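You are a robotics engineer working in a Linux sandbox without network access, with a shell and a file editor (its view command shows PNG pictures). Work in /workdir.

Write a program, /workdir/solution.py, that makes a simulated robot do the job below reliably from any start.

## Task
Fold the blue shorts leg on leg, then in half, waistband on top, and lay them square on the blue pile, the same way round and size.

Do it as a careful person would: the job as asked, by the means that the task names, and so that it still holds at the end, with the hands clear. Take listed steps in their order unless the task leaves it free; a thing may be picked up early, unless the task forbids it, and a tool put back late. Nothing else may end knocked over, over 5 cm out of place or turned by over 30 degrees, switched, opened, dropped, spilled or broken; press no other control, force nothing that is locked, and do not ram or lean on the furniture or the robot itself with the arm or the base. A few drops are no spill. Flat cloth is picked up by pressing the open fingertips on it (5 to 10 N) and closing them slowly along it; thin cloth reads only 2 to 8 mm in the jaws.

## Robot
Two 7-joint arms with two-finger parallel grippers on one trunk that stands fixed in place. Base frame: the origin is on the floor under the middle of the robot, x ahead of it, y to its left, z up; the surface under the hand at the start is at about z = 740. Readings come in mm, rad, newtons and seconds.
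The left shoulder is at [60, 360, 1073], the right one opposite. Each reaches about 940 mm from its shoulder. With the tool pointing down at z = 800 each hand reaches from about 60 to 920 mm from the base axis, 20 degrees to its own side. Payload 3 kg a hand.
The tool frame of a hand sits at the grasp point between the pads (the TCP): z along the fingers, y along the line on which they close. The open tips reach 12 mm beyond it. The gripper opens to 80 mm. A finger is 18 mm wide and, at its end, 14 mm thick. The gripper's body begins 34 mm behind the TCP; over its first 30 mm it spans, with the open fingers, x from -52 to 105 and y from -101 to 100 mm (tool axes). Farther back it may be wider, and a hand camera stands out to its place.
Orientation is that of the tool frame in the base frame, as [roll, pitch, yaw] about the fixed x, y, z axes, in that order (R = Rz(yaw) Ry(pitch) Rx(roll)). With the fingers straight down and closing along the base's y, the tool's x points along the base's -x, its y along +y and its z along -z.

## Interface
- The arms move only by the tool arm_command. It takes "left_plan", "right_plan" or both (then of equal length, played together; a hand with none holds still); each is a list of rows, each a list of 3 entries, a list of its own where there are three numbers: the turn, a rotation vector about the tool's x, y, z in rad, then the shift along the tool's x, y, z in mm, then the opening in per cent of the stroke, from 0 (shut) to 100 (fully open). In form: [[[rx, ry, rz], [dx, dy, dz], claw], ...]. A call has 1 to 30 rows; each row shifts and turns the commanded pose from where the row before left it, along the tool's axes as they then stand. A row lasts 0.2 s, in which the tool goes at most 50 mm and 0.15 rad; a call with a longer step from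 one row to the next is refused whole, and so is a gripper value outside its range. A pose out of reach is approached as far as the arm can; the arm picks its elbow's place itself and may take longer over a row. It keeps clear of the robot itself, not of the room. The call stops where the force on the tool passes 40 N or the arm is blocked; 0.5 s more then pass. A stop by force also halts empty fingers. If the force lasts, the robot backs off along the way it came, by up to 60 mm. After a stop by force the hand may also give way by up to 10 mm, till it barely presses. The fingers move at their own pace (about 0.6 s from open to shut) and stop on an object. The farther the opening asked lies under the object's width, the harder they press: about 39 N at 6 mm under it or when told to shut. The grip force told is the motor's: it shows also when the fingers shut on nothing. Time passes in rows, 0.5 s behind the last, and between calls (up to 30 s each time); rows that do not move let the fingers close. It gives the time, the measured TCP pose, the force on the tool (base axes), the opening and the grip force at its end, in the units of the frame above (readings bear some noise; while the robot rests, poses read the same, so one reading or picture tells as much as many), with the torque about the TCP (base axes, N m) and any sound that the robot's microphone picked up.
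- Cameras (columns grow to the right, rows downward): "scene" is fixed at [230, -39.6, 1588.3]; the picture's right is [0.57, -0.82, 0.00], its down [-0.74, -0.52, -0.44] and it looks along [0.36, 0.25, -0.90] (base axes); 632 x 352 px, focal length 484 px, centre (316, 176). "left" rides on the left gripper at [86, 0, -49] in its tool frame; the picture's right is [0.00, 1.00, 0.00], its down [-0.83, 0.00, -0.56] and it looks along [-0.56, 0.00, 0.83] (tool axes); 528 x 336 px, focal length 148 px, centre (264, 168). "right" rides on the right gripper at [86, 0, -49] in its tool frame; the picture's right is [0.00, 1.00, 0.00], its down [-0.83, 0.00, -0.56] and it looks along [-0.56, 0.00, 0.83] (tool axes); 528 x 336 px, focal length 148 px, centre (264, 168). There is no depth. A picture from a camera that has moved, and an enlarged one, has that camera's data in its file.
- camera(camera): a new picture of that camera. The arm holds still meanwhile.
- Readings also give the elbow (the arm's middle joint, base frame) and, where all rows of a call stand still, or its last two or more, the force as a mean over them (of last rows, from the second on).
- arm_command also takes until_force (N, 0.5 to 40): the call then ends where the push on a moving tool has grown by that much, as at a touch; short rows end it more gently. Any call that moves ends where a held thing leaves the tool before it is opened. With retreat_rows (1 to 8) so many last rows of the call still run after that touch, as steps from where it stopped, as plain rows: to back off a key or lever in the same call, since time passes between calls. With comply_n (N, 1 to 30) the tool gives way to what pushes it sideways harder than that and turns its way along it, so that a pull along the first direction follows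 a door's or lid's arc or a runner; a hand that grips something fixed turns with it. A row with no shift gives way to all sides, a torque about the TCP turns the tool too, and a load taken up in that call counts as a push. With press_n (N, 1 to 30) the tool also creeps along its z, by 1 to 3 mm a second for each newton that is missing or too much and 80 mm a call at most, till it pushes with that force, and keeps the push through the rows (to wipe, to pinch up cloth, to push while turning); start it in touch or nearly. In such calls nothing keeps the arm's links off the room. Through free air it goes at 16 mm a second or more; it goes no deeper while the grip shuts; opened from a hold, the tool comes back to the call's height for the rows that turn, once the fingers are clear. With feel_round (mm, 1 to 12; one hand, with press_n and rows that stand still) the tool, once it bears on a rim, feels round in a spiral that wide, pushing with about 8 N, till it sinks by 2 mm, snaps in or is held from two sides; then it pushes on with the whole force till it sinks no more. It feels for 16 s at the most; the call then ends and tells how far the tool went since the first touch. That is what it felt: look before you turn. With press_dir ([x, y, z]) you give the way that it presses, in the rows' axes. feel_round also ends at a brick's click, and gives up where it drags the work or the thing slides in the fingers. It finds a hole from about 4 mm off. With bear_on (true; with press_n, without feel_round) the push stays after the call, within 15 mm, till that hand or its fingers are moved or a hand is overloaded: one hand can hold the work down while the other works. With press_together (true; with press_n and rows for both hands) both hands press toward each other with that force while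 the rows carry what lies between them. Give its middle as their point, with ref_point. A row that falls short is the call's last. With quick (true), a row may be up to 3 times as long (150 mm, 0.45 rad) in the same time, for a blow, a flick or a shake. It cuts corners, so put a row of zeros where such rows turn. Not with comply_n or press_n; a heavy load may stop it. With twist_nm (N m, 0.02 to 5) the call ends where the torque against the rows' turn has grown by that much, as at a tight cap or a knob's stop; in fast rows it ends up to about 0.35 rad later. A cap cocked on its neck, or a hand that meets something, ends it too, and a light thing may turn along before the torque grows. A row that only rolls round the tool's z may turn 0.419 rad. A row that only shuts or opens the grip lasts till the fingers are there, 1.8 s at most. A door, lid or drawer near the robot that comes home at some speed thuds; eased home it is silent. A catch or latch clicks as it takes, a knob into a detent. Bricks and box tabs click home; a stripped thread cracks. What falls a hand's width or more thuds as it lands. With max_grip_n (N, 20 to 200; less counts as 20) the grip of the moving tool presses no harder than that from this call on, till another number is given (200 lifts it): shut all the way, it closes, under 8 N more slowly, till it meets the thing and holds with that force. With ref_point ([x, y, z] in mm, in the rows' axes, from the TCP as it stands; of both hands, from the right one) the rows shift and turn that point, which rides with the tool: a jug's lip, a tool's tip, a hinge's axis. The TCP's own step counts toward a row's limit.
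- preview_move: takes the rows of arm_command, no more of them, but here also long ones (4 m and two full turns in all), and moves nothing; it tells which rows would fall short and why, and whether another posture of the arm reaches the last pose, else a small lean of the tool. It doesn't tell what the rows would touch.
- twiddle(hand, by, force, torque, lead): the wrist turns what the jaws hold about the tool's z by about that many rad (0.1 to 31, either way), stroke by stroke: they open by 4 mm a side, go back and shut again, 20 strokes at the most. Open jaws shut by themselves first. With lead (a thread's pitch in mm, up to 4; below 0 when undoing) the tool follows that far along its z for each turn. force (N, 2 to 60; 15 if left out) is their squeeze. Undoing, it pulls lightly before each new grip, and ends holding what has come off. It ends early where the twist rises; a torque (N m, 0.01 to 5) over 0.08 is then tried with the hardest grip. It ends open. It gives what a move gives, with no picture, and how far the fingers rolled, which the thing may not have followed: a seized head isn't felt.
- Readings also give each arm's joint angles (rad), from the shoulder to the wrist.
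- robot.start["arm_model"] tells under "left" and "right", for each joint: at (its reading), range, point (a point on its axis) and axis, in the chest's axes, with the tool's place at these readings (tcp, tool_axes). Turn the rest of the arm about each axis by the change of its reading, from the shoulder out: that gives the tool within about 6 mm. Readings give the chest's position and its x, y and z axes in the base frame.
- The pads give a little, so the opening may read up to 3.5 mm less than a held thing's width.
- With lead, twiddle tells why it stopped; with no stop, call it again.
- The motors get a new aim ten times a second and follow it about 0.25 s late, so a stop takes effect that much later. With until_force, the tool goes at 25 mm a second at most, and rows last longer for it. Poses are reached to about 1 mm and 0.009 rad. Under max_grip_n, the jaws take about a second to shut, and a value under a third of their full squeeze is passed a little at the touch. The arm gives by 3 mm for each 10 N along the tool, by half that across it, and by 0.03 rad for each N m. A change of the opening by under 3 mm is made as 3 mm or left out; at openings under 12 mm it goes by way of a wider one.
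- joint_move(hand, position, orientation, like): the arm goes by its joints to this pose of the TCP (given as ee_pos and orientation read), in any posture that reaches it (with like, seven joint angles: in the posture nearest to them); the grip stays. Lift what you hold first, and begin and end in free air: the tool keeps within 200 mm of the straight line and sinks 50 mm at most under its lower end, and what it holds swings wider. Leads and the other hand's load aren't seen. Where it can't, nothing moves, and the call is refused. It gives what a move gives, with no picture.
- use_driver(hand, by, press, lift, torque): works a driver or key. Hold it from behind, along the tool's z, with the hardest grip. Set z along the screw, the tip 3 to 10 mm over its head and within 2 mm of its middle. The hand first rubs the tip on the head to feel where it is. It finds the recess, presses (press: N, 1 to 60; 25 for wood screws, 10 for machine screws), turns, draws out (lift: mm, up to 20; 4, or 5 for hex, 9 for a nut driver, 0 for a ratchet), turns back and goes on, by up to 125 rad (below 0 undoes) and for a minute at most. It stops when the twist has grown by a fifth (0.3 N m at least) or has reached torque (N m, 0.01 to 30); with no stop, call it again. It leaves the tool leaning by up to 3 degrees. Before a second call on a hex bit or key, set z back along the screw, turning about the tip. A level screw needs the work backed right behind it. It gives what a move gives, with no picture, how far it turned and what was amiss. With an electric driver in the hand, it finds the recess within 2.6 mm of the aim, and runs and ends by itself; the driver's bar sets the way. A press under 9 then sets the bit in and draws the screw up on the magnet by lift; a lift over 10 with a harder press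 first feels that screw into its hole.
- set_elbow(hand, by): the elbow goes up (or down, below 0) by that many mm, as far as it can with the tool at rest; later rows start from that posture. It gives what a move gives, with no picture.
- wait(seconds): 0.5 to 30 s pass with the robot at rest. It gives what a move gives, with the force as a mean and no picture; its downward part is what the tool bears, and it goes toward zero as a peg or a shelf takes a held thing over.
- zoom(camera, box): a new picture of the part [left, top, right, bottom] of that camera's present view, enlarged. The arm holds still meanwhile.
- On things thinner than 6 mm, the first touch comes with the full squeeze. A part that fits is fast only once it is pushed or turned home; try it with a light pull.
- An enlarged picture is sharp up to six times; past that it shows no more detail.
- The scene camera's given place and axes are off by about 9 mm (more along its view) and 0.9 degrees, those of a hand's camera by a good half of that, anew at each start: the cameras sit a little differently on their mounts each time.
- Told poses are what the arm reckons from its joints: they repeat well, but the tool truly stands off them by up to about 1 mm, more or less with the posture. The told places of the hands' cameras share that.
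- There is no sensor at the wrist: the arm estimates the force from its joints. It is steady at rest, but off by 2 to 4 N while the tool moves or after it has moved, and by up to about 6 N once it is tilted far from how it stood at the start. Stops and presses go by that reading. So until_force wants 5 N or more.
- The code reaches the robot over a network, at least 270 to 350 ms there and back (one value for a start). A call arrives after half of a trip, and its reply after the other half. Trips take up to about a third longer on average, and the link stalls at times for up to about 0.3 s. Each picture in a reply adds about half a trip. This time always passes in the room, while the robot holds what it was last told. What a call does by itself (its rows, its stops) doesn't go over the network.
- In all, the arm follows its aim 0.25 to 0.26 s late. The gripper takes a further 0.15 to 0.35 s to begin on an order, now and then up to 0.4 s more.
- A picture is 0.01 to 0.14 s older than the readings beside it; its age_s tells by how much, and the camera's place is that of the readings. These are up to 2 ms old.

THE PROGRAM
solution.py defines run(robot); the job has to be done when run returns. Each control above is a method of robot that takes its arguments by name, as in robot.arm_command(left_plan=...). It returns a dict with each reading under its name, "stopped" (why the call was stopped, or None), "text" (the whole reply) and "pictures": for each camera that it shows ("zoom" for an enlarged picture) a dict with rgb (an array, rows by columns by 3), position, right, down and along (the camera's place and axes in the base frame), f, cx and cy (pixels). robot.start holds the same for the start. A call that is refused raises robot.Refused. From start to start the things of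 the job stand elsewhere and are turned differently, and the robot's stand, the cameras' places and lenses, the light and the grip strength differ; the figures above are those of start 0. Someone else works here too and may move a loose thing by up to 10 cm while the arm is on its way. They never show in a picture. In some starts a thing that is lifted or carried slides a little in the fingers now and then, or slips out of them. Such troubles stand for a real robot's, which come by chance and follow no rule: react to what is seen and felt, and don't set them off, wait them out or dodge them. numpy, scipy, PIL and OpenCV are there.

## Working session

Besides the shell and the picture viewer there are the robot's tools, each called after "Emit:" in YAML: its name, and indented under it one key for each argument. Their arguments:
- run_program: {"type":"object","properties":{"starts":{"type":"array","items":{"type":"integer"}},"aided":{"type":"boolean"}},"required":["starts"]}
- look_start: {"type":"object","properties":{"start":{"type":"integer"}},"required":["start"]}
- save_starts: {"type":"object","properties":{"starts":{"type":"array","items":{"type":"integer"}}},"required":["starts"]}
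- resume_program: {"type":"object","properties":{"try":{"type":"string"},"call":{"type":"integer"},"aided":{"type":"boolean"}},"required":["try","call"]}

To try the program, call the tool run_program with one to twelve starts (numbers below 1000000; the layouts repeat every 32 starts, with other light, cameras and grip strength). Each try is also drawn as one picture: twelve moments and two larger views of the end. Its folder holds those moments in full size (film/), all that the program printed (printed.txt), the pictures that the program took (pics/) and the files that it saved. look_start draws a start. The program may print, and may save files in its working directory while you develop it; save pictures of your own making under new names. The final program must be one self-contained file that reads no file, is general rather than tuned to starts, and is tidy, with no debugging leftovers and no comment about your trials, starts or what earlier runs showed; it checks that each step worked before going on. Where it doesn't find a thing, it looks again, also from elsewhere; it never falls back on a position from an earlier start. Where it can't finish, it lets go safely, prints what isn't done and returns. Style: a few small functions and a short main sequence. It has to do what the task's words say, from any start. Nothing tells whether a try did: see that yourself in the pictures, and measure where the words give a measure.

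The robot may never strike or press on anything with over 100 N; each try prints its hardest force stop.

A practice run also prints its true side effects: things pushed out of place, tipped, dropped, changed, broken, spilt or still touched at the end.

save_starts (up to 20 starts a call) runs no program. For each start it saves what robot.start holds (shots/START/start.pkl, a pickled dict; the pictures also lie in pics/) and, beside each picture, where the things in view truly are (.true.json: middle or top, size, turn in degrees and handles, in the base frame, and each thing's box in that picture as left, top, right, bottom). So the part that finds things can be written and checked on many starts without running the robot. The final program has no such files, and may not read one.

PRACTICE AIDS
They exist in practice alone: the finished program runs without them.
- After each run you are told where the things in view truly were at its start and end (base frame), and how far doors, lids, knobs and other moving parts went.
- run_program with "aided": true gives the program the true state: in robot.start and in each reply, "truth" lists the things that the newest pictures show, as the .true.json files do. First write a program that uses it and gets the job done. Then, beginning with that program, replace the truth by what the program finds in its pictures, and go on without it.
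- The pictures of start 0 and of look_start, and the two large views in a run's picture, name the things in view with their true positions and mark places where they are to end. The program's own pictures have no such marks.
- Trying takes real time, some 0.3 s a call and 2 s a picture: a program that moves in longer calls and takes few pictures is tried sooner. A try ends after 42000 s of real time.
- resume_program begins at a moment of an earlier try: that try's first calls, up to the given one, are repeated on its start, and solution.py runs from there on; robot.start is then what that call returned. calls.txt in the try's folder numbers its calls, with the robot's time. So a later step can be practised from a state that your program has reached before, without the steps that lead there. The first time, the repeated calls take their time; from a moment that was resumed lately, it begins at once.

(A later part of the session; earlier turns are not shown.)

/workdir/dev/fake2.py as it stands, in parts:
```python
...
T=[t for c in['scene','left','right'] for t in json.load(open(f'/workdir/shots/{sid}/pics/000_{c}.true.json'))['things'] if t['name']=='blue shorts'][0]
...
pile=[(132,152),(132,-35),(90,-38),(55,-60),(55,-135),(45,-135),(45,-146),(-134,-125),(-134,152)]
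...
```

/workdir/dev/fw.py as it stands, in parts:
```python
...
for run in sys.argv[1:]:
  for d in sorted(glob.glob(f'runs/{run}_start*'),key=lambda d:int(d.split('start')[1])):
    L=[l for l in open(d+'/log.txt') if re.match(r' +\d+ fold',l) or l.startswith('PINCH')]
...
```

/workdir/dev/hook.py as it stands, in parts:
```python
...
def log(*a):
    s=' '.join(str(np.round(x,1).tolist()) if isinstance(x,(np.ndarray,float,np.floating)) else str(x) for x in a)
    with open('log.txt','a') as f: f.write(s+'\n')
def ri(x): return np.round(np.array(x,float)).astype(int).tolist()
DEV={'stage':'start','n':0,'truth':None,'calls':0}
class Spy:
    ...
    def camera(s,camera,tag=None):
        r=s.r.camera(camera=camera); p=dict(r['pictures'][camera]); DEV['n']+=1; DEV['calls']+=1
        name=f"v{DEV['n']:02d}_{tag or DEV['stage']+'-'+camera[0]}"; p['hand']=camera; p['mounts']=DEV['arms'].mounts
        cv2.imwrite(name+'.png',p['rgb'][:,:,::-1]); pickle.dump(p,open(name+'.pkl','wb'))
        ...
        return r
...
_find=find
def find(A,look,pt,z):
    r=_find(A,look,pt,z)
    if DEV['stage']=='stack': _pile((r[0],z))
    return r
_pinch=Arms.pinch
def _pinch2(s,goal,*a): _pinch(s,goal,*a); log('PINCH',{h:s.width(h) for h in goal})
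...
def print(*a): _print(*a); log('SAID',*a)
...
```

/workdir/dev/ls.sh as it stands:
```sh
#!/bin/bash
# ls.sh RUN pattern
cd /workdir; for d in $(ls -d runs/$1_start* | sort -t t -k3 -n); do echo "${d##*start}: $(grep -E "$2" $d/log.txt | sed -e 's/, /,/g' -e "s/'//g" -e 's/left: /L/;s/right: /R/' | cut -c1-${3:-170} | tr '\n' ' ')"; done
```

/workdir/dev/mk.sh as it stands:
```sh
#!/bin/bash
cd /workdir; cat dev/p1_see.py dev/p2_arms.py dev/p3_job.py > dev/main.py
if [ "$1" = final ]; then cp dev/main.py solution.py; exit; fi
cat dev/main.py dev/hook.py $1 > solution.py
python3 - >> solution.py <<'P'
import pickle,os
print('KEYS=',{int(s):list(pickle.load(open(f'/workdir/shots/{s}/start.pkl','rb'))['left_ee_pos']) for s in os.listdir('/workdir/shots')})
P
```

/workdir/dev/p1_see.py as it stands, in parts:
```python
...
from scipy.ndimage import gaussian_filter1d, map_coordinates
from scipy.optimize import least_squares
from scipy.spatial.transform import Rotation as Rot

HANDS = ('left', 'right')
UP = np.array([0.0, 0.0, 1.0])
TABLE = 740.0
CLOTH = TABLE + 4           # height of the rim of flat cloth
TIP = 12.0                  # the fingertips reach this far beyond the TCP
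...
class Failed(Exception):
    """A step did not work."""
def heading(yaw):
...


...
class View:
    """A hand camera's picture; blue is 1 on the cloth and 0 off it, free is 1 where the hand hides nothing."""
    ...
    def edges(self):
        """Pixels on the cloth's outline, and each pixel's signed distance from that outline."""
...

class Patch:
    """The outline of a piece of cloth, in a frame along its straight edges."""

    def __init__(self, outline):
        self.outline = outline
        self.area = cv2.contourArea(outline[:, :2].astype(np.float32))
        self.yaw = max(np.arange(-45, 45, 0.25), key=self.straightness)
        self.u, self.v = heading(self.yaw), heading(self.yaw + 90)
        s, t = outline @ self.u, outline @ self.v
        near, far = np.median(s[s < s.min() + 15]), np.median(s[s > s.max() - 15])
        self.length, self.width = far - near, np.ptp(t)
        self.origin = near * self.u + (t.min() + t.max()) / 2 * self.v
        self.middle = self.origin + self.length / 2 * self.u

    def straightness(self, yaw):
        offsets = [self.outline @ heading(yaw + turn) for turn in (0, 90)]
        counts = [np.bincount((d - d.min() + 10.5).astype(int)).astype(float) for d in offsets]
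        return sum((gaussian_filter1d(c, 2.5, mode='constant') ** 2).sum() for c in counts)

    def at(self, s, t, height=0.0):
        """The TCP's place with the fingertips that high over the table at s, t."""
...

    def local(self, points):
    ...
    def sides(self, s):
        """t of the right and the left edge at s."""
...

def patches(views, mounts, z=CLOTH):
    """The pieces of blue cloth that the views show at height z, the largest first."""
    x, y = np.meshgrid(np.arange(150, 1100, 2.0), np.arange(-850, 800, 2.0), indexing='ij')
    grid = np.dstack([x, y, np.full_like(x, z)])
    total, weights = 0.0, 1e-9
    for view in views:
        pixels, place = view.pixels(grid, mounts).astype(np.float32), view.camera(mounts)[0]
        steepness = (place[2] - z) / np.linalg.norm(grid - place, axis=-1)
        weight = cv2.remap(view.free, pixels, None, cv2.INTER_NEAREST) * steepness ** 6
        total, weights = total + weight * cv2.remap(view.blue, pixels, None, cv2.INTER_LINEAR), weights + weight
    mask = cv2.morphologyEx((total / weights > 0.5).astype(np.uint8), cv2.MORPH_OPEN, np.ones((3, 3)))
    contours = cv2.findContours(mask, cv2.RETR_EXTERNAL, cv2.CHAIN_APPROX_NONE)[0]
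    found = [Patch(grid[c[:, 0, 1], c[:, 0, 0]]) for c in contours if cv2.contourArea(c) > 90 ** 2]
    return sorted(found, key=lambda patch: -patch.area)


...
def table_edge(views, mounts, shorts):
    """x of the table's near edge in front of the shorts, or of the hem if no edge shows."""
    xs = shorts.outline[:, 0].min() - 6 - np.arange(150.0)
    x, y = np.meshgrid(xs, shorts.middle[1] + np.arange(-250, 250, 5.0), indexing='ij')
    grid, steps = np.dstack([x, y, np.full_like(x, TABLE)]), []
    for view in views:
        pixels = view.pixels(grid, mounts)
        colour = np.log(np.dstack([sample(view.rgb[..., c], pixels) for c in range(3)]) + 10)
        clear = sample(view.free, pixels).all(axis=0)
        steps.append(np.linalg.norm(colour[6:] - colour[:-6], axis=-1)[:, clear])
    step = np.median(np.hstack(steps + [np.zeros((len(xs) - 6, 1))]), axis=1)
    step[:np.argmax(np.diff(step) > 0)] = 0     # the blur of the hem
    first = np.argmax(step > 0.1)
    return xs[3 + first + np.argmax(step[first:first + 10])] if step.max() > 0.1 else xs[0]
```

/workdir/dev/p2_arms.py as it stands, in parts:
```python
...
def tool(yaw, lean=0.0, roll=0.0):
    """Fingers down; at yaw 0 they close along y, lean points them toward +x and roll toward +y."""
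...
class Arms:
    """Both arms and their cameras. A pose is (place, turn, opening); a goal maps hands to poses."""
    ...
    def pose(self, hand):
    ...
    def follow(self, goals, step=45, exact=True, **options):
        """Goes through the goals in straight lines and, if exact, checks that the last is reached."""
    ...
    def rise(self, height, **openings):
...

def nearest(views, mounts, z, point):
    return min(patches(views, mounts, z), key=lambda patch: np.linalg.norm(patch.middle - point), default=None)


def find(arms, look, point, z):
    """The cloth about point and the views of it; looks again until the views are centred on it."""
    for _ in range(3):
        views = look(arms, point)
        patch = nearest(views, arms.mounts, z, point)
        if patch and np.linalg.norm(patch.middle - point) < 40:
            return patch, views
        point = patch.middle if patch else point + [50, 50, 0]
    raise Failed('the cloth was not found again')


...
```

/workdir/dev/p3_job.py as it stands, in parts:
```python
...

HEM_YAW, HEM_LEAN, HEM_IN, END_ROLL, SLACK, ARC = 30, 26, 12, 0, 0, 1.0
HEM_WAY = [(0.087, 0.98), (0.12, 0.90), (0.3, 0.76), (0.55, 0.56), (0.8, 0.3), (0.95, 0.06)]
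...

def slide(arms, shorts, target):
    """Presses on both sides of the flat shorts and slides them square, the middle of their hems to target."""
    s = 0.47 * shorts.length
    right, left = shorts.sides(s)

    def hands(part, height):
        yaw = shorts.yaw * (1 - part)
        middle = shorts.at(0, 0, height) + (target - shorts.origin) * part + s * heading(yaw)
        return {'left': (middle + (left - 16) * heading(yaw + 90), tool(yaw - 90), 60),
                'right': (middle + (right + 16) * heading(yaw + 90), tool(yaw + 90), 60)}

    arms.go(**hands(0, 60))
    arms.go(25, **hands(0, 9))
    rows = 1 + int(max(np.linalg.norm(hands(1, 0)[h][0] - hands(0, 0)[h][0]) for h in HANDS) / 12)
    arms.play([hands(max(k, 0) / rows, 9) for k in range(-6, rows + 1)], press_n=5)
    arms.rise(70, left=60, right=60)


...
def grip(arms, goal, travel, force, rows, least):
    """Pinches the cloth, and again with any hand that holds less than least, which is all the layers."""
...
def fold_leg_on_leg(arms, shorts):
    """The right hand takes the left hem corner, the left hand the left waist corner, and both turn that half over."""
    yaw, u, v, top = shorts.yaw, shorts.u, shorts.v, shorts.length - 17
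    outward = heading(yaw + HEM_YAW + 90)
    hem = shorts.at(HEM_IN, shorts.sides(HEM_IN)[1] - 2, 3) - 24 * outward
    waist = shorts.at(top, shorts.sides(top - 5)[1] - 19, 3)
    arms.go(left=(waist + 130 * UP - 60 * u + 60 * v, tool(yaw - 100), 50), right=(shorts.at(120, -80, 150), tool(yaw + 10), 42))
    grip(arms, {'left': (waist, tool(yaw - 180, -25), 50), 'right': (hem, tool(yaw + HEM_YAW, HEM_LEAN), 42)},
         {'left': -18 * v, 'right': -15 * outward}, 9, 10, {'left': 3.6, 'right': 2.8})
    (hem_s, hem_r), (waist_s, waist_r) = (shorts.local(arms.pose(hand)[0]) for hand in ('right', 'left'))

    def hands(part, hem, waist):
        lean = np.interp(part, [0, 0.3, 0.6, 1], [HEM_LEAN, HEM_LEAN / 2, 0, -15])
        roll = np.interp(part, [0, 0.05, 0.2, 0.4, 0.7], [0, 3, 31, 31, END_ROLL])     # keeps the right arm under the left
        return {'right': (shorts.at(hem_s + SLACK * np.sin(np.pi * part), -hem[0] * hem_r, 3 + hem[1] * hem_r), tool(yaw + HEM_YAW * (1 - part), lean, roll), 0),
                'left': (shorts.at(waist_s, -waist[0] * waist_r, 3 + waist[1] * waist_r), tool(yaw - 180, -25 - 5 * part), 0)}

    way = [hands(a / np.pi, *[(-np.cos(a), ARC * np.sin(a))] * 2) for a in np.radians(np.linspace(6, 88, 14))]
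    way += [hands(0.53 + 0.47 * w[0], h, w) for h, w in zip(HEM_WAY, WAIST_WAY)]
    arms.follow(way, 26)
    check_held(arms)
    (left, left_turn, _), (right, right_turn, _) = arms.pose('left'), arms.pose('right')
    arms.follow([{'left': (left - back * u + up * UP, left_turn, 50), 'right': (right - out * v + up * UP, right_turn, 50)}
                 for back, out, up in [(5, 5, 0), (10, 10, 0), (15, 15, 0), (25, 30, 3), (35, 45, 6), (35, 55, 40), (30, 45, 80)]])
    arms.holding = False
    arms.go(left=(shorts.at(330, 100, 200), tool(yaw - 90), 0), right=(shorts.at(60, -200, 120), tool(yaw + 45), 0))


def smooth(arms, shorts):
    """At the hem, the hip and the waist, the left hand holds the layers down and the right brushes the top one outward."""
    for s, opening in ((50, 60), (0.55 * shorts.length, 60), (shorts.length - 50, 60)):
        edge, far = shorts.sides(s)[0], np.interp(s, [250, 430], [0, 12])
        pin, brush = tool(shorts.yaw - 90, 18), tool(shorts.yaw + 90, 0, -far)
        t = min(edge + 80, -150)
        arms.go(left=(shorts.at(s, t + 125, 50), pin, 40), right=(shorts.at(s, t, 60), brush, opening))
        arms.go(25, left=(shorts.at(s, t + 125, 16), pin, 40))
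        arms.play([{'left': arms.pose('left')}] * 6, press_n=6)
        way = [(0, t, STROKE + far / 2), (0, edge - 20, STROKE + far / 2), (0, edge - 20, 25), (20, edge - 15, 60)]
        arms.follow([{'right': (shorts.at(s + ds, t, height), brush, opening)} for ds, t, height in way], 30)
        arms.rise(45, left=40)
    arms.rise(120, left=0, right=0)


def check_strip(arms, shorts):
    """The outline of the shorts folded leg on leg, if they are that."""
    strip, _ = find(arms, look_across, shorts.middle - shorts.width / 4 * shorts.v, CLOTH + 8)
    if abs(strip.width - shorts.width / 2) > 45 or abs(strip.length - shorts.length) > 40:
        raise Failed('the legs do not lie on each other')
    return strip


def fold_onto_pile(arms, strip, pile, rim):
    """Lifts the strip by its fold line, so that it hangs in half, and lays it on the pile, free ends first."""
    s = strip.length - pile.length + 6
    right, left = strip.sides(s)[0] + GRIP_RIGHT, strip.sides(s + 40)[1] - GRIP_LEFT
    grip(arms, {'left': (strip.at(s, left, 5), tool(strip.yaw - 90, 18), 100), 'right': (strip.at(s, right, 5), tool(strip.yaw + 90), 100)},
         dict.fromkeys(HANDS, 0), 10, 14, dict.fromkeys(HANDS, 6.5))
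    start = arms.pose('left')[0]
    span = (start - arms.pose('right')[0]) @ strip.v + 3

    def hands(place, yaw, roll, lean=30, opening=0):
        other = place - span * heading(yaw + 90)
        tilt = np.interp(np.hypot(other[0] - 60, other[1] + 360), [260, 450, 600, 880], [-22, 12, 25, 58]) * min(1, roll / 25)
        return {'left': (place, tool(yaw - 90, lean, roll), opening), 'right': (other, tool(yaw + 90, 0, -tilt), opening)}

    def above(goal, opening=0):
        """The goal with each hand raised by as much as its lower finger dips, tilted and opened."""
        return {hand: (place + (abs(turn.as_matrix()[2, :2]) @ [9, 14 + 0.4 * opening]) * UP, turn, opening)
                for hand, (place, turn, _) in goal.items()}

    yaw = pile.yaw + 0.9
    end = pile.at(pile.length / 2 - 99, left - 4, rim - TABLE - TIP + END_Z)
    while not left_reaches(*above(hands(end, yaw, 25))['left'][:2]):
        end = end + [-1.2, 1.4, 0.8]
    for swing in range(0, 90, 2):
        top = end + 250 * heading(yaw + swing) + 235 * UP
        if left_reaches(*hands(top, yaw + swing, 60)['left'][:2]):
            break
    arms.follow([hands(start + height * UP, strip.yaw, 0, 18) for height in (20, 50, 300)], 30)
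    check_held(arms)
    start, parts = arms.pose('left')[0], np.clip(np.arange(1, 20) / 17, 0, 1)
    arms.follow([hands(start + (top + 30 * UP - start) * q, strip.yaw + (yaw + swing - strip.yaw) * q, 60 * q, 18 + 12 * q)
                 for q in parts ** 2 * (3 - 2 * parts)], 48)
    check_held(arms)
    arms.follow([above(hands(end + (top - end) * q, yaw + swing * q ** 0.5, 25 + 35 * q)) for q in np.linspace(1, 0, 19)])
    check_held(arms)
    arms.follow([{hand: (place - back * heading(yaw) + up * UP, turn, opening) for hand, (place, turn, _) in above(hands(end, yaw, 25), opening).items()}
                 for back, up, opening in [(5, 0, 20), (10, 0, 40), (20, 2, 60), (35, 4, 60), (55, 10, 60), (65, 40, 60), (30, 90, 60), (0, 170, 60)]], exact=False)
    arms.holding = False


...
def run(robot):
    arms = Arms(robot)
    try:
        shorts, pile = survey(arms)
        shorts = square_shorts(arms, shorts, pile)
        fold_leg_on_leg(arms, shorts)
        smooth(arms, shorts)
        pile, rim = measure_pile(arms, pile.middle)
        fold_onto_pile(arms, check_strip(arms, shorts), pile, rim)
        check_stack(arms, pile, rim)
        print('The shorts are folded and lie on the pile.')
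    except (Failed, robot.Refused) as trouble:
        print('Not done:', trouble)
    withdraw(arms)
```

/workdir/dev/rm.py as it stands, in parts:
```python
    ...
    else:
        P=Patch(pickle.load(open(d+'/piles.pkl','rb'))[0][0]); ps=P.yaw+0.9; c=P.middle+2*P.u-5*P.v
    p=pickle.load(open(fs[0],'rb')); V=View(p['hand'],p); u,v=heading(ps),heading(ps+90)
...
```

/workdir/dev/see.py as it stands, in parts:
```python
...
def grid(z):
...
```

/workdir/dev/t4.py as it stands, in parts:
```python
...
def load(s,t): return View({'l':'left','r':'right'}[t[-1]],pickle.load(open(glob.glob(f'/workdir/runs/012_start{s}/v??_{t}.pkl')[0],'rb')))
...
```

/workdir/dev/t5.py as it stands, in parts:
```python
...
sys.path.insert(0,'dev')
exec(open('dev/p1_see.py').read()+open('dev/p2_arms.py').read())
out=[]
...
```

```bash
cd /workdir; mkdir -p dev/old; cp dev/p?_*.py dev/old/; python3 - <<'E'
import re
p=open('dev/p1_see.py').read()
p=p.replace('''from scipy.optimize import least_squares
''','''from scipy.optimize import least_squares
from scipy.signal import find_peaks
''')
p=p.replace('''class Patch:
    """The outline of a piece of cloth, in a frame along its straight edges."""

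    def __init__(self, outline):
        self.outline = outline
        self.area = cv2.contourArea(outline[:, :2].astype(np.float32))
        self.yaw = max(np.arange(-45, 45, 0.25), key=self.straightness)
''','''def square_yaw(points):
    """The yaw at which the most points line up along or across."""
    def straightness(yaw):
        offsets = [points @ heading(yaw + turn) for turn in (0, 90)]
        counts = [np.bincount((d - d.min() + 10.5).astype(int)).astype(float) for d in offsets]
        return sum((gaussian_filter1d(c, 2.5, mode='constant') ** 2).sum() for c in counts)

    return max(np.arange(-45, 45, 0.25), key=straightness)


class Patch:
    """The outline of a piece of cloth, in a frame along its straight edges."""

    def __init__(self, outline, yaw=None):
        self.outline = outline
        self.area = cv2.contourArea(outline[:, :2].astype(np.float32))
        self.yaw = square_yaw(outline) if yaw is None else yaw
''')
p=p.replace('''    def straightness(self, yaw):
        offsets = [self.outline @ heading(yaw + turn) for turn in (0, 90)]
        counts = [np.bincount((d - d.min() + 10.5).astype(int)).astype(float) for d in offsets]
        return sum((gaussian_filter1d(c, 2.5, mode='constant') ** 2).sum() for c in counts)

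''','')
p=p.replace('''def patches(views, mounts, z=CLOTH):
    """The pieces of blue cloth that the views show at height z, the largest first."""''','''def patches(views, mounts, z=CLOTH, beside=None):
    """The pieces of blue cloth that the views show at height z, the largest first, leaving out the patch beside."""''')
p=p.replace('''    mask = cv2.morphologyEx((total / weights > 0.5).astype(np.uint8), cv2.MORPH_OPEN, np.ones((3, 3)))
''','''    mask = (total / weights > 0.5).astype(np.uint8)
    if beside:
        cv2.fillPoly(mask, [((beside.outline - grid[0, 0])[:, 1::-1] / 2).astype(np.int32)], 0)
    mask = cv2.morphologyEx(mask, cv2.MORPH_OPEN, np.ones((11, 11) if beside else (3, 3)))
''')
p=p.replace('''    step[:np.argmax(np.diff(step) > 0)] = 0     # the blur of the hem
    first = np.argmax(step > 0.1)
    return xs[3 + first + np.argmax(step[first:first + 10])] if step.max() > 0.1 else xs[0]
''','''    peaks = find_peaks(step, height=0.1, prominence=0.05)[0]
    return xs[3 + peaks[0]] if len(peaks) else xs[0]
''')
open('dev/p1_see.py','w').write(p)
E
cat > dev/t6.py <<'E'
import sys,glob,pickle,re,numpy as np
exec(open('dev/p1_see.py').read())
for run in ('014','015'):
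 for d in sorted(glob.glob(f'runs/{run}_start*'),key=lambda d:int(d.split('start')[1])):
    ld=lambda t:[pickle.load(open(f,'rb')) for f in sorted(glob.glob(f'{d}/v[0-9][0-9]_{t}-?.pkl'))]
    sq=ld('square'); M=sq[0]['mounts']; V=[View(p['hand'],p) for p in sq[:2]]; S=patches(V,M)[0]
    o=[run,d.split('start')[1],'hem',int(S.outline[:,0].min()),'edge',int(table_edge(V,M,S))]
    st=ld('strip')
    if st and run=='015':
        F=patches([View(p['hand'],p) for p in sq[-2:]],M)[0]
        P=Patch(pickle.load(open(d+'/piles.pkl','rb'))[0][0])
        V=[View(p['hand'],p) for p in st[-2:]]
        for b in (None,P):
            R=min(patches(V,M,CLOTH+8,b),key=lambda q:np.linalg.norm(q.middle-F.middle+150*F.v))
            y=square_yaw(R.outline[R.local(R.outline)[:,0]>R.length/2]); Q=Patch(R.outline,y)
            o+=['|',R.yaw-F.yaw,y-F.yaw,int(Q.length),int(Q.width),np.round(Q.sides(212)).tolist()]
    print(*o,end='\n' if run=='015' else '; ')
E
python3 dev/t6.py
```

```text
014 0 hem 336 edge 279; 014 2 hem 280 edge 231; 014 6 hem 288 edge 229; 014 10 hem 320 edge 230; 014 15 hem 338 edge 280; 014 16 hem 298 edge 230; 014 19 hem 350 edge 329; 014 20 hem 332 edge 279; 014 25 hem 380 edge 280; 014 26 hem 308 edge 279; 014 30 hem 290 edge 231; 014 31 hem 296 edge 290; 015 0 hem 336 edge 279 | 4.25 4.0 471 300 [-117.0, 148.0] | 4.25 4.0 470 299 [-118.0, 147.0]
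015 2 hem 280 edge 231 | 7.0 5.25 468 316 [-116.0, 155.0] | 6.75 5.25 468 316 [-116.0, 155.0]
015 6 hem 288 edge 230 | 2.25 0.5 468 294 [-119.0, 141.0] | 2.25 0.5 468 292 [-120.0, 140.0]
015 9 hem 256 edge 231 | 1.75 0.5 467 310 [-113.0, 153.0] | 1.75 0.0 468 312 [-114.0, 152.0]
015 10 hem 320 edge 231 | 2.0 0.75 466 323 [-114.0, 160.0] | 2.5 0.75 466 319 [-116.0, 158.0]
015 15 hem 334 edge 280
015 16 hem 294 edge 231 | 1.75 -0.75 466 325 [-117.0, 156.0] | 1.5 -1.0 465 324 [-117.0, 155.0]
015 19 hem 348 edge 330 | 3.5 2.25 472 293 [-126.0, 140.0] | 3.5 1.75 471 296 [-126.0, 141.0]
015 20 hem 330 edge 279
015 21 hem 316 edge 232 | 2.0 0.5 469 300 [-117.0, 147.0] | 2.0 0.5 469 297 [-119.0, 145.0]
015 25 hem 378 edge 280 | 2.5 1.5 471 320 [-115.0, 157.0] | 3.25 1.75 472 317 [-116.0, 156.0]
015 30 hem 288 edge 231 | 3.5 1.5 471 297 [-121.0, 145.0] | 3.5 1.5 471 297 [-121.0, 145.0]
```

```bash
cd /workdir; python3 - <<'E'
p=open('dev/p2_arms.py').read()
p=p.replace('''def nearest(views, mounts, z, point):
    return min(patches(views, mounts, z), key=lambda patch: np.linalg.norm(patch.middle - point), default=None)


def find(arms, look, point, z):''','''def nearest(views, mounts, z, point, beside=None):
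    return min(patches(views, mounts, z, beside), key=lambda patch: np.linalg.norm(patch.middle - point), default=None)


def find(arms, look, point, z, beside=None):''')
p=p.replace("patch = nearest(views, arms.mounts, z, point)\n        if patch","patch = nearest(views, arms.mounts, z, point, beside)\n        if patch")
open('dev/p2_arms.py','w').write(p)

p=open('dev/p3_job.py').read()
a=p.index('HEM_YAW, HEM_LEAN'); b=p.index('def slide')
p=p[:a]+'''HEM_YAW, HEM_LEAN, HEM_IN, HEM_OPEN, ARC = 30, 26, 12, 42, 0.97
HEM_WAY = [(0.085, 0.955), (0.13, 0.89), (0.3, 0.76), (0.55, 0.56), (0.8, 0.3), (0.95, 0.06)]
WAIST_WAY = [(0.087, 0.965), (0.19, 0.915), (0.36, 0.79), (0.58, 0.58), (0.82, 0.28), (1.02, 0.08)]
RELEASE = [(5, 4, 0), (10, 8, 0), (15, 12, 0), (25, 12, 3), (35, 12, 8), (35, 12, 40), (30, 12, 80)]
STROKE, LAST_STROKE = 11, 360
END_Z, SKEW = 36, -3
GRIP_LEFT, GRIP_RIGHT = 40, 22


'''+p[b:]
p=p.replace("shorts.sides(HEM_IN)[1] - 2, 3) - 24 * outward","shorts.sides(HEM_IN)[1] - 2, 3) - (7 + 0.4 * HEM_OPEN) * outward")
p=p.replace("tool(yaw + HEM_YAW, HEM_LEAN), 42)},","tool(yaw + HEM_YAW, HEM_LEAN), HEM_OPEN)},")
p=p.replace("'right': -15 * outward}","'right': (2 - 0.4 * HEM_OPEN) * outward}")
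p=p.replace("[0, 3, 31, 31, END_ROLL]","[0, 3, 31, 31, 0]").replace("hem_s + SLACK * np.sin(np.pi * part)","hem_s")
p=p.replace("for back, out, up in [(5, 5, 0), (10, 10, 0), (15, 15, 0), (25, 30, 3), (35, 45, 6), (35, 55, 40), (30, 45, 80)]])","for back, out, up in RELEASE])")
a=p.index('def smooth'); b=p.index('def fold_onto_pile')
p=p[:a]+'''def smooth(arms, shorts):
    """At the hem, the hip and the waist, the left hand holds the layers down and the right brushes the top one outward."""
    for s, t in ((55, -55), (212, -25), (LAST_STROKE, -25)):
        near, far = (shorts.at(s + ds, shorts.sides(s + ds)[0]) for ds in (-39, 39))
        yaw = np.degrees(np.arctan2(far[1] - near[1], far[0] - near[0]))
        edge, inward = (near + far) / 2, heading(yaw + 90)
        reach = (t - shorts.local(edge)[1]) / (inward @ shorts.v)
        pin, brush = tool(yaw - 90, 20), tool(yaw + 90, 5)
        way = [(50, reach - 135, 55), (20, reach - 135, 30), (8, reach - 135, STROKE), (8, reach - 135, STROKE),
               (8, -4, STROKE), (8, -8, 30), (8, -8, 55)]
        goals = [{'left': (edge + reach * inward + held * UP, pin, 50), 'right': (edge + inside * inward + height * UP, brush, 80)}
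                 for held, inside, height in way]
        arms.follow(goals[:1], exact=False)
        arms.follow(goals[1:], 28, exact=False)
        arms.rise(45, left=50, right=80)
    arms.rise(120, left=0, right=0)


def check_strip(arms, shorts, pile):
    """The outline of the shorts folded leg on leg, if they are that, in a frame along the fold."""
    strip, _ = find(arms, look_across, shorts.middle - shorts.width / 4 * shorts.v, CLOTH + 8, pile)
    strip = Patch(strip.outline, square_yaw(strip.outline[strip.local(strip.outline)[:, 0] > strip.length / 2]))
    if abs(strip.width - shorts.width / 2) > 45 or abs(strip.length - shorts.length) > 40:
        raise Failed('the legs do not lie on each other')
    return strip


'''+p[b:]
p=p.replace('''    s = strip.length - pile.length + 6
    right, left = strip.sides(s)[0] + GRIP_RIGHT, strip.sides(s + 40)[1] - GRIP_LEFT
    grip(arms, {'left': (strip.at(s, left, 5), tool(strip.yaw - 90, 18), 100), 'right': (strip.at(s, right, 5), tool(strip.yaw + 90), 100)},
         dict.fromkeys(HANDS, 0), 10, 14, dict.fromkeys(HANDS, 6.5))
    start = arms.pose('left')[0]
    span = (start - arms.pose('right')[0]) @ strip.v + 3
''','''    s, slant, first = strip.length - pile.length + 8, -100 * np.tan(np.radians(SKEW)), strip.yaw + SKEW
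    right, left = strip.sides(s - slant)[0] + GRIP_RIGHT, strip.sides(s + 40)[1] - GRIP_LEFT
    grip(arms, {'left': (strip.at(s + slant, left, 5), tool(first - 90, 18), 100), 'right': (strip.at(s - slant, right, 5), tool(first + 90), 100)},
         dict.fromkeys(HANDS, 0), 10, 14, dict.fromkeys(HANDS, 6.5))
    start = arms.pose('left')[0]
    span = (start - arms.pose('right')[0]) @ heading(first + 90) + 3
''')
p=p.replace('''    yaw = pile.yaw + 0.9
    end = pile.at(pile.length / 2 - 99, left - 4, rim - TABLE - TIP + END_Z)
''','''    yaw = pile.yaw + 0.9 + SKEW
    end = pile.at(pile.length / 2 - 99 + slant, 151 - GRIP_LEFT, rim - TABLE - TIP + END_Z)
''')
p=p.replace("top = end + 250 * heading(yaw + swing)","top = end + 250 * heading(yaw - SKEW + swing)")
p=p.replace("hands(start + height * UP, strip.yaw, 0, 18)","hands(start + height * UP, first, 0, 18)").replace("strip.yaw + (yaw + swing - strip.yaw) * q","first + (yaw + swing - first) * q")
p=p.replace("(65, 40, 60), (30, 90, 60), (0, 170, 60)]], exact=False)\n    arms.holding = False","(65, 40, 60), (40, 80, 60)]], exact=False)\n    arms.rise(0, left=60, right=60)\n    arms.holding = False\n    arms.rise(90, left=60, right=60)")
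p=p.replace("check_strip(arms, shorts), pile","check_strip(arms, shorts, pile), pile")
open('dev/p3_job.py','w').write(p)

p=open('dev/hook.py').read()
p=p.replace("def find(A,look,pt,z):\n    r=_find(A,look,pt,z)","def find(A,look,pt,z,*b):\n    r=_find(A,look,pt,z,*b)")
p=p.replace("_pinch=Arms.pinch",'''_held=check_held
def check_held(A):
    _held(A)
    if DEV['stage']=='carry' and globals().get('PEEK'):
        DEV['hang']=DEV.get('hang',0)+1; A.robot.camera('left',f"hang{DEV['hang']}")
        l,r=A.pose('left')[0],A.pose('right')[0]; v=(l-r)*[1,1,0]; v/=np.linalg.norm(v); T=DEV['truth']
        if T: log('HANG',DEV['hang'],ri((np.array(T['own_corners']+[T['neck']])-l)@np.c_[np.cross(v,UP),v,UP]))
_pinch=Arms.pinch''')
open('dev/hook.py','w').write(p)
E
grep -n "left - 4\|STRIP" dev/p3_job.py dev/hook.py | cut -c1-120; dev/ls.sh 015 'PILE' 60 | cut -c1-70 | head -4
cat > dev/v16.py <<'E'
IDS=[0,2,6,9,10,15,16,19,20,14,26,30]
def variant(s):
    k=IDS.index(s)
    v=dict(PEEK=1,SKEW=[0,-3,-6][k%3],LAST_STROKE=[360,415][k//6])
    if k%2: v.update(HEM_OPEN=62,HEM_IN=16)
    if k//2%3==2: v.update(RELEASE=[(5, 5, 0), (10, 10, 0), (15, 15, 0), (25, 30, 3), (35, 45, 6), (35, 55, 40), (30, 45, 80)])
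    return v
E
dev/mk.sh dev/v16.py; for s in 6 14; do IK=1 python3 dev/fake2.py $s 2>&1 | tail -2; grep -E 'smooth|carry|ERROR' /tmp/fk/log.txt | cut -c1-110 | tail -20; done
```

```text
dev/hook.py:54:_wrap('check_strip',lambda r,*a:log('STRIP',_p(r),_corners(DEV['flat']),ri([r.sides(20),r.sides(212),r.si
0: PILE o[388,-472] yaw 6.0 size [269,303] rim 764.1 ([2,-6],7. PILE o
2: PILE o[363,-448] yaw -7.75 size [267,301] rim 765.1 ([1,-6], PILE o
6: PILE o[315,-373] yaw 3.75 size [267,307] rim 765.4 ([2,-10], PILE o
9: PILE o[388,-403] yaw 4.25 size [268,299] rim 763.6 ([1,-5],5 PILE o
The shorts are folded and lie on the pile.
calls 45 clock 128.1
    34 smooth  | [308, 70, 802] F[0, 0, 0] w40.0 | [326, -64, 807] F[0, 0, 0] w64.0 
    35 smooth  | [308, 70, 760] F[0, 0, 0] w40.0 | [342, -191, 807] F[0, 0, 0] w64.0 
    36 smooth  | [308, 70, 805] F[0, 0, 0] w40.0 | [342, -191, 852] F[0, 0, 0] w64.0 
    37 smooth  | [438, 101, 802] F[0, 0, 0] w40.0 | [468, -31, 807] F[0, 0, 0] w64.0 
    38 smooth  | [438, 101, 760] F[0, 0, 0] w40.0 | [500, -167, 807] F[0, 0, 0] w64.0 
    39 smooth  | [438, 101, 805] F[0, 0, 0] w40.0 | [500, -167, 852] F[0, 0, 0] w64.0 
    40 smooth  | [550, 101, 802] F[0, 0, 0] w40.0 | [604, -23, 807] F[0, 0, 0] w64.0 
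    41 smooth  | [550, 101, 760] F[0, 0, 0] w40.0 | [649, -124, 807] F[0, 0, 0] w64.0 
    42 smooth  | [550, 101, 805] F[0, 0, 0] w40.0 | [649, -124, 852] F[0, 0, 0] w64.0 
    43 smooth  | [550, 101, 925] F[0, 0, 0] w8 | [649, -124, 972] F[0, 0, 0] w8 
    51 carry  | [508, 86, 827] F[0, 0, 0] w80.0 | [483, -146, 827] F[0, 0, 0] w80.0 
    52 carry  | [508, 90, 767] F[0, 0, 0] w80.0 | [483, -146, 768] F[0, 0, 0] w80.0 
    53 carry {'press_n': 10} | [507, 86, 756] F[0, 0, 0] w8 | [483, -146, 756] F[0, 0, 0] w8 
    54 carry  | [507, 86, 1056] F[0, 0, 0] w8 | [480, -149, 1056] F[0, 0, 0] w8 
    56 carry  | [602, -232, 1067] F[0, 0, 0] w8 | [584, -468, 1067] F[0, 0, 0] w8 
    58 carry  | [352, -239, 812] F[0, 0, 0] w8 | [334, -475, 805] F[0, 0, 0] w8 
    60 carry  | [312, -236, 902] F[0, 0, 0] w48.0 | [294, -472, 892] F[0, 0, 0] w48.0 
    61 carry  | [312, -236, 902] F[0, 0, 0] w48.0 | [294, -472, 892] F[0, 0, 0] w48.0 
    62 carry  | [312, -236, 992] F[0, 0, 0] w48.0 | [294, -472, 982] F[0, 0, 0] w48.0 
The shorts are folded and lie on the pile.
calls 45 clock 128.7
    34 smooth  | [311, 45, 802] F[0, 0, 0] w40.0 | [328, -89, 807] F[0, 0, 0] w64.0 
    35 smooth  | [311, 45, 760] F[0, 0, 0] w40.0 | [344, -215, 807] F[0, 0, 0] w64.0 
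    36 smooth  | [311, 45, 805] F[0, 0, 0] w40.0 | [344, -215, 852] F[0, 0, 0] w64.0 
    37 smooth  | [440, 75, 802] F[0, 0, 0] w40.0 | [471, -57, 807] F[0, 0, 0] w64.0 
    38 smooth  | [440, 75, 760] F[0, 0, 0] w40.0 | [502, -191, 807] F[0, 0, 0] w64.0 
    39 smooth  | [440, 75, 805] F[0, 0, 0] w40.0 | [502, -191, 852] F[0, 0, 0] w64.0 
    40 smooth  | [604, 75, 802] F[0, 0, 0] w40.0 | [666, -45, 807] F[0, 0, 0] w64.0 
    41 smooth  | [604, 75, 760] F[0, 0, 0] w40.0 | [707, -125, 807] F[0, 0, 0] w64.0 
    42 smooth  | [604, 75, 805] F[0, 0, 0] w40.0 | [707, -125, 852] F[0, 0, 0] w64.0 
    43 smooth  | [604, 75, 925] F[0, 0, 0] w8 | [707, -125, 972] F[0, 0, 0] w8 
    51 carry  | [501, 63, 827] F[0, 0, 0] w80.0 | [498, -168, 827] F[0, 0, 0] w80.0 
    52 carry  | [501, 66, 767] F[0, 0, 0] w80.0 | [498, -168, 768] F[0, 0, 0] w80.0 
    53 carry {'press_n': 10} | [501, 62, 756] F[0, 0, 0] w8 | [498, -168, 756] F[0, 0, 0] w8 
    54 carry  | [501, 62, 1056] F[0, 0, 0] w8 | [498, -171, 1056] F[0, 0, 0] w8 
    56 carry  | [784, -187, 1065] F[0, 0, 0] w8 | [922, -375, 1065] F[0, 0, 0] w8 
    58 carry  | [582, -335, 810] F[0, 0, 0] w8 | [503, -554, 803] F[0, 0, 0] w8 
    60 carry  | [545, -321, 900] F[0, 0, 0] w48.0 | [465, -540, 890] F[0, 0, 0] w48.0 
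    61 carry  | [545, -321, 900] F[0, 0, 0] w48.0 | [465, -540, 890] F[0, 0, 0] w48.0 
    62 carry  | [545, -321, 990] F[0, 0, 0] w48.0 | [465, -540, 980] F[0, 0, 0] w48.0 
```

```bash
cd /workdir; sed -i 's/151 - GRIP_LEFT/pile.width \/ 2 - GRIP_LEFT/' dev/p3_job.py; dev/mk.sh dev/v16.py; ls shots | tr '\n' ' '
```

```text
0 1 10 11 12 13 14 15 16 17 18 19 2 20 21 22 23 24 25 26 27 28 29 3 30 31 35 4 46 5 6 67 7 8 9 99 
```

Emit:
run_program:
  starts: [0,2,6,9,10,15,16,19,20,14,26,30]
  aided: true

```text
start 0: the program ran to its end; ended at 157 s after 77 calls; force stops 0; side effects: none; picture: runs/016_start0/film.png
truly, at the start (base frame, mm): blue shorts middle [578.0, 70.0, 743.0], its own corners (two of the hem, then the upper outer ends) [[340.0, 387.0, 746.0], [340.0, -247.0, 746.0], [820.0, -128.0, 747.0], [819.0, 265.0, 751.0]], the middle of its top edge [820.0, 70.0, 742.0], 100% lying open; folded blue shorts middle [525.0, -464.0, 764.0], turned -83.0 degrees; folded blue shorts middle [518.0, -462.0, 748.0], turned -86.0 degrees
truly, at the end (base frame, mm): blue shorts middle [511.0, -442.0, 782.0], its own corners (two of the hem, then the upper outer ends) [[571.0, -582.0, 773.0], [611.0, -577.0, 779.0], [669.0, -483.0, 772.0], [655.0, -488.0, 793.0]], the middle of its top edge [653.0, -307.0, 797.0], 30% lying open; folded blue shorts middle [525.0, -464.0, 764.0], turned -83.0 degrees; folded blue shorts middle [518.0, -462.0, 748.0], turned -86.0 degrees
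The shorts are folded and lie on the pile.

start 2: the program ran to its end; ended at 141 s after 66 calls; force stops 0; side effects: none; picture: runs/016_start2/film.png
truly, at the start (base frame, mm): blue shorts middle [533.0, 110.0, 743.0], its own corners (two of the hem, then the upper outer ends) [[309.0, 437.0, 746.0], [282.0, -196.0, 746.0], [766.0, -98.0, 747.0], [782.0, 294.0, 751.0]], the middle of its top edge [775.0, 100.0, 742.0], 100% lying open; folded blue shorts middle [496.0, -472.0, 764.0], turned -97.0 degrees; folded blue shorts middle [490.0, -464.0, 748.0], turned -100.0 degrees
truly, at the end (base frame, mm): blue shorts middle [485.0, -448.0, 782.0], its own corners (two of the hem, then the upper outer ends) [[503.0, -599.0, 774.0], [547.0, -626.0, 770.0], [623.0, -528.0, 774.0], [624.0, -512.0, 798.0]], the middle of its top edge [655.0, -337.0, 785.0], 31% lying open; folded blue shorts middle [496.0, -472.0, 764.0], turned -97.0 degrees; folded blue shorts middle [490.0, -464.0, 748.0], turned -100.0 degrees
The shorts are folded and lie on the pile.

start 6: the program ran to its end; ended at 144 s after 67 calls; force stops 0; side effects: none; picture: runs/016_start6/film.png
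truly, at the start (base frame, mm): blue shorts middle [528.0, 170.0, 743.0], its own corners (two of the hem, then the upper outer ends) [[290.0, 487.0, 746.0], [290.0, -147.0, 746.0], [770.0, -28.0, 747.0], [769.0, 365.0, 751.0]], the middle of its top edge [770.0, 170.0, 742.0], 100% lying open; folded blue shorts middle [443.0, -354.0, 764.0], turned -89.0 degrees; folded blue shorts middle [435.0, -357.0, 748.0], turned -91.0 degrees
truly, at the end (base frame, mm): blue shorts middle [425.0, -331.0, 782.0], its own corners (two of the hem, then the upper outer ends) [[449.0, -478.0, 773.0], [486.0, -514.0, 777.0], [578.0, -375.0, 774.0], [577.0, -380.0, 798.0]], the middle of its top edge [577.0, -197.0, 793.0], 31% lying open; folded blue shorts middle [443.0, -354.0, 764.0], turned -89.0 degrees; folded blue shorts middle [435.0, -357.0, 748.0], turned -91.0 degrees
The shorts are folded and lie on the pile.

start 9: the program ran to its end; ended at 149 s after 66 calls; force stops 0; side effects: none; picture: runs/016_start9/film.png
truly, at the start (base frame, mm): blue shorts middle [505.0, 187.0, 743.0], its own corners (two of the hem, then the upper outer ends) [[278.0, 512.0, 747.0], [257.0, -122.0, 746.0], [740.0, -19.0, 747.0], [752.0, 373.0, 751.0]], the middle of its top edge [747.0, 179.0, 742.0], 100% lying open; folded blue shorts middle [523.0, -397.0, 764.0], turned -85.0 degrees; folded blue shorts middle [516.0, -396.0, 748.0], turned -87.0 degrees
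truly, at the end (base frame, mm): blue shorts middle [505.0, -377.0, 782.0], its own corners (two of the hem, then the upper outer ends) [[583.0, -540.0, 773.0], [604.0, -530.0, 784.0], [657.0, -399.0, 774.0], [652.0, -429.0, 792.0]], the middle of its top edge [640.0, -240.0, 795.0], 31% lying open; folded blue shorts middle [523.0, -397.0, 764.0], turned -85.0 degrees; folded blue shorts middle [516.0, -396.0, 748.0], turned -87.0 degrees
The shorts are folded and lie on the pile.

start 10: the program ran to its end; ended at 144 s after 66 calls; force stops 0; side effects: none; picture: runs/016_start10/film.png
truly, at the start (base frame, mm): blue shorts middle [563.0, 101.0, 743.0], its own corners (two of the hem, then the upper outer ends) [[322.0, 416.0, 746.0], [329.0, -218.0, 746.0], [807.0, -94.0, 747.0], [802.0, 298.0, 751.0]], the middle of its top edge [805.0, 104.0, 742.0], 100% lying open; folded blue shorts middle [506.0, -449.0, 764.0], turned -101.0 degrees; folded blue shorts middle [503.0, -439.0, 748.0], turned -103.0 degrees
truly, at the end (base frame, mm): blue shorts middle [493.0, -424.0, 781.0], its own corners (two of the hem, then the upper outer ends) [[503.0, -586.0, 773.0], [532.0, -608.0, 785.0], [638.0, -472.0, 774.0], [627.0, -507.0, 792.0]], the middle of its top edge [657.0, -322.0, 791.0], 31% lying open; folded blue shorts middle [506.0, -449.0, 764.0], turned -101.0 degrees; folded blue shorts middle [503.0, -439.0, 748.0], turned -103.0 degrees
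The shorts are folded and lie on the pile.

start 15: the program ran to its end; ended at 147 s after 67 calls; force stops 0; side effects: none; picture: runs/016_start15/film.png
truly, at the start (base frame, mm): blue shorts middle [578.0, 170.0, 743.0], its own corners (two of the hem, then the upper outer ends) [[340.0, 487.0, 746.0], [340.0, -147.0, 746.0], [820.0, -28.0, 747.0], [819.0, 365.0, 751.0]], the middle of its top edge [820.0, 170.0, 742.0], 100% lying open
truly, at the end (base frame, mm): blue shorts middle [577.0, -307.0, 781.0], its own corners (two of the hem, then the upper outer ends) [[584.0, -495.0, 773.0], [584.0, -513.0, 791.0], [720.0, -361.0, 774.0], [723.0, -370.0, 797.0]], the middle of its top edge [741.0, -191.0, 754.0], 31% lying open; folded blue shorts middle [591.0, -346.0, 764.0], turned -106.0 degrees; folded blue shorts middle [592.0, -334.0, 748.0], turned -109.0 degrees
The shorts are folded and lie on the pile.

start 16: the program ran to its end; ended at 140 s after 67 calls; force stops 0; side effects: none; picture: runs/016_start16/film.png
truly, at the start (base frame, mm): blue shorts middle [559.0, 220.0, 743.0], its own corners (two of the hem, then the upper outer ends) [[344.0, 553.0, 746.0], [300.0, -79.0, 747.0], [786.0, 6.0, 747.0], [813.0, 397.0, 751.0]], the middle of its top edge [800.0, 203.0, 742.0], 100% lying open; folded blue shorts middle [522.0, -339.0, 764.0], turned -88.0 degrees; folded blue shorts middle [514.0, -340.0, 748.0], turned -90.0 degrees
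truly, at the end (base frame, mm): blue shorts middle [509.0, -315.0, 781.0], its own corners (two of the hem, then the upper outer ends) [[557.0, -465.0, 773.0], [602.0, -472.0, 779.0], [658.0, -364.0, 774.0], [659.0, -371.0, 795.0]], the middle of its top edge [658.0, -186.0, 794.0], 31% lying open; folded blue shorts middle [522.0, -339.0, 764.0], turned -88.0 degrees; folded blue shorts middle [514.0, -340.0, 748.0], turned -90.0 degrees
The shorts are folded and lie on the pile.

start 19: the program ran to its end; ended at 142 s after 66 calls; force stops 0; side effects: none; picture: runs/016_start19/film.png
truly, at the start (base frame, mm): blue shorts middle [625.0, 177.0, 743.0], its own corners (two of the hem, then the upper outer ends) [[351.0, 463.0, 746.0], [427.0, -166.0, 746.0], [889.0, 9.0, 747.0], [841.0, 399.0, 751.0]], the middle of its top edge [865.0, 206.0, 742.0], 100% lying open
truly, at the end (base frame, mm): blue shorts middle [667.0, -409.0, 782.0], its own corners (two of the hem, then the upper outer ends) [[769.0, -567.0, 774.0], [790.0, -549.0, 777.0], [815.0, -424.0, 774.0], [823.0, -438.0, 794.0]], the middle of its top edge [781.0, -255.0, 768.0], 31% lying open; folded blue shorts middle [695.0, -447.0, 764.0], turned -86.0 degrees; folded blue shorts middle [688.0, -447.0, 748.0], turned -89.0 degrees
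The shorts are folded and lie on the pile.

start 20: the program ran to its end; ended at 137 s after 66 calls; force stops 0; side effects: none; picture: runs/016_start20/film.png
truly, at the start (base frame, mm): blue shorts middle [572.0, 222.0, 743.0], its own corners (two of the hem, then the upper outer ends) [[337.0, 542.0, 746.0], [331.0, -92.0, 746.0], [811.0, 21.0, 747.0], [815.0, 414.0, 751.0]], the middle of its top edge [814.0, 220.0, 742.0], 100% lying open; folded blue shorts middle [478.0, -407.0, 764.0], turned -86.0 degrees
truly, at the end (base frame, mm): blue shorts middle [457.0, -382.0, 782.0], its own corners (two of the hem, then the upper outer ends) [[495.0, -548.0, 773.0], [550.0, -558.0, 773.0], [601.0, -413.0, 774.0], [611.0, -423.0, 793.0]], the middle of its top edge [592.0, -234.0, 788.0], 31% lying open; folded blue shorts middle [478.0, -407.0, 764.0], turned -86.0 degrees; folded blue shorts middle [471.0, -407.0, 748.0], turned -89.0 degrees
The shorts are folded and lie on the pile.

start 14: the program ran to its end; ended at 153 s after 73 calls; force stops 0; side effects: none; picture: runs/016_start14/film.png
truly, at the start (base frame, mm): blue shorts middle [568.0, 120.0, 743.0], its own corners (two of the hem, then the upper outer ends) [[301.0, 413.0, 746.0], [361.0, -218.0, 746.0], [827.0, -54.0, 747.0], [790.0, 336.0, 751.0]], the middle of its top edge [809.0, 143.0, 742.0], 100% lying open; folded blue shorts middle [635.0, -478.0, 764.0], turned -110.0 degrees; folded blue shorts middle [640.0, -465.0, 748.0], turned -112.0 degrees
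truly, at the end (base frame, mm): blue shorts middle [624.0, -434.0, 782.0], its own corners (two of the hem, then the upper outer ends) [[657.0, -604.0, 773.0], [679.0, -615.0, 778.0], [753.0, -518.0, 774.0], [751.0, -524.0, 794.0]], the middle of its top edge [792.0, -340.0, 778.0], 30% lying open; folded blue shorts middle [635.0, -478.0, 764.0], turned -110.0 degrees; folded blue shorts middle [640.0, -465.0, 748.0], turned -112.0 degrees
Not done: the shorts do not lie square on the pile (out by 25 mm)

start 26: the program ran to its end; ended at 136 s after 66 calls; force stops 0; side effects: none; picture: runs/016_start26/film.png
truly, at the start (base frame, mm): blue shorts middle [551.0, 101.0, 743.0], its own corners (two of the hem, then the upper outer ends) [[316.0, 421.0, 747.0], [310.0, -213.0, 746.0], [790.0, -99.0, 747.0], [794.0, 293.0, 751.0]], the middle of its top edge [793.0, 99.0, 742.0], 100% lying open; folded blue shorts middle [646.0, -454.0, 764.0], turned -93.0 degrees
truly, at the end (base frame, mm): blue shorts middle [630.0, -422.0, 783.0], its own corners (two of the hem, then the upper outer ends) [[701.0, -590.0, 773.0], [711.0, -584.0, 785.0], [783.0, -451.0, 774.0], [779.0, -490.0, 786.0]], the middle of its top edge [775.0, -297.0, 786.0], 31% lying open; folded blue shorts middle [646.0, -454.0, 764.0], turned -93.0 degrees; folded blue shorts middle [637.0, -450.0, 748.0], turned -96.0 degrees
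The shorts are folded and lie on the pile.

start 30: the program ran to its end; ended at 147 s after 73 calls; force stops 0; side effects: none; picture: runs/016_start30/film.png
truly, at the start (base frame, mm): blue shorts middle [528.0, 170.0, 743.0], its own corners (two of the hem, then the upper outer ends) [[290.0, 487.0, 746.0], [290.0, -147.0, 746.0], [770.0, -28.0, 747.0], [769.0, 365.0, 751.0]], the middle of its top edge [770.0, 170.0, 742.0], 100% lying open; folded blue shorts middle [534.0, -373.0, 764.0], turned -109.0 degrees; folded blue shorts middle [537.0, -360.0, 748.0], turned -111.0 degrees
truly, at the end (base frame, mm): blue shorts middle [519.0, -340.0, 782.0], its own corners (two of the hem, then the upper outer ends) [[526.0, -531.0, 773.0], [551.0, -532.0, 781.0], [643.0, -408.0, 774.0], [633.0, -442.0, 789.0]], the middle of its top edge [689.0, -256.0, 783.0], 32% lying open; folded blue shorts middle [535.0, -376.0, 764.0], turned -109.0 degrees; folded blue shorts middle [537.0, -360.0, 748.0], turned -111.0 degrees
The shorts are folded and lie on the pile.
```

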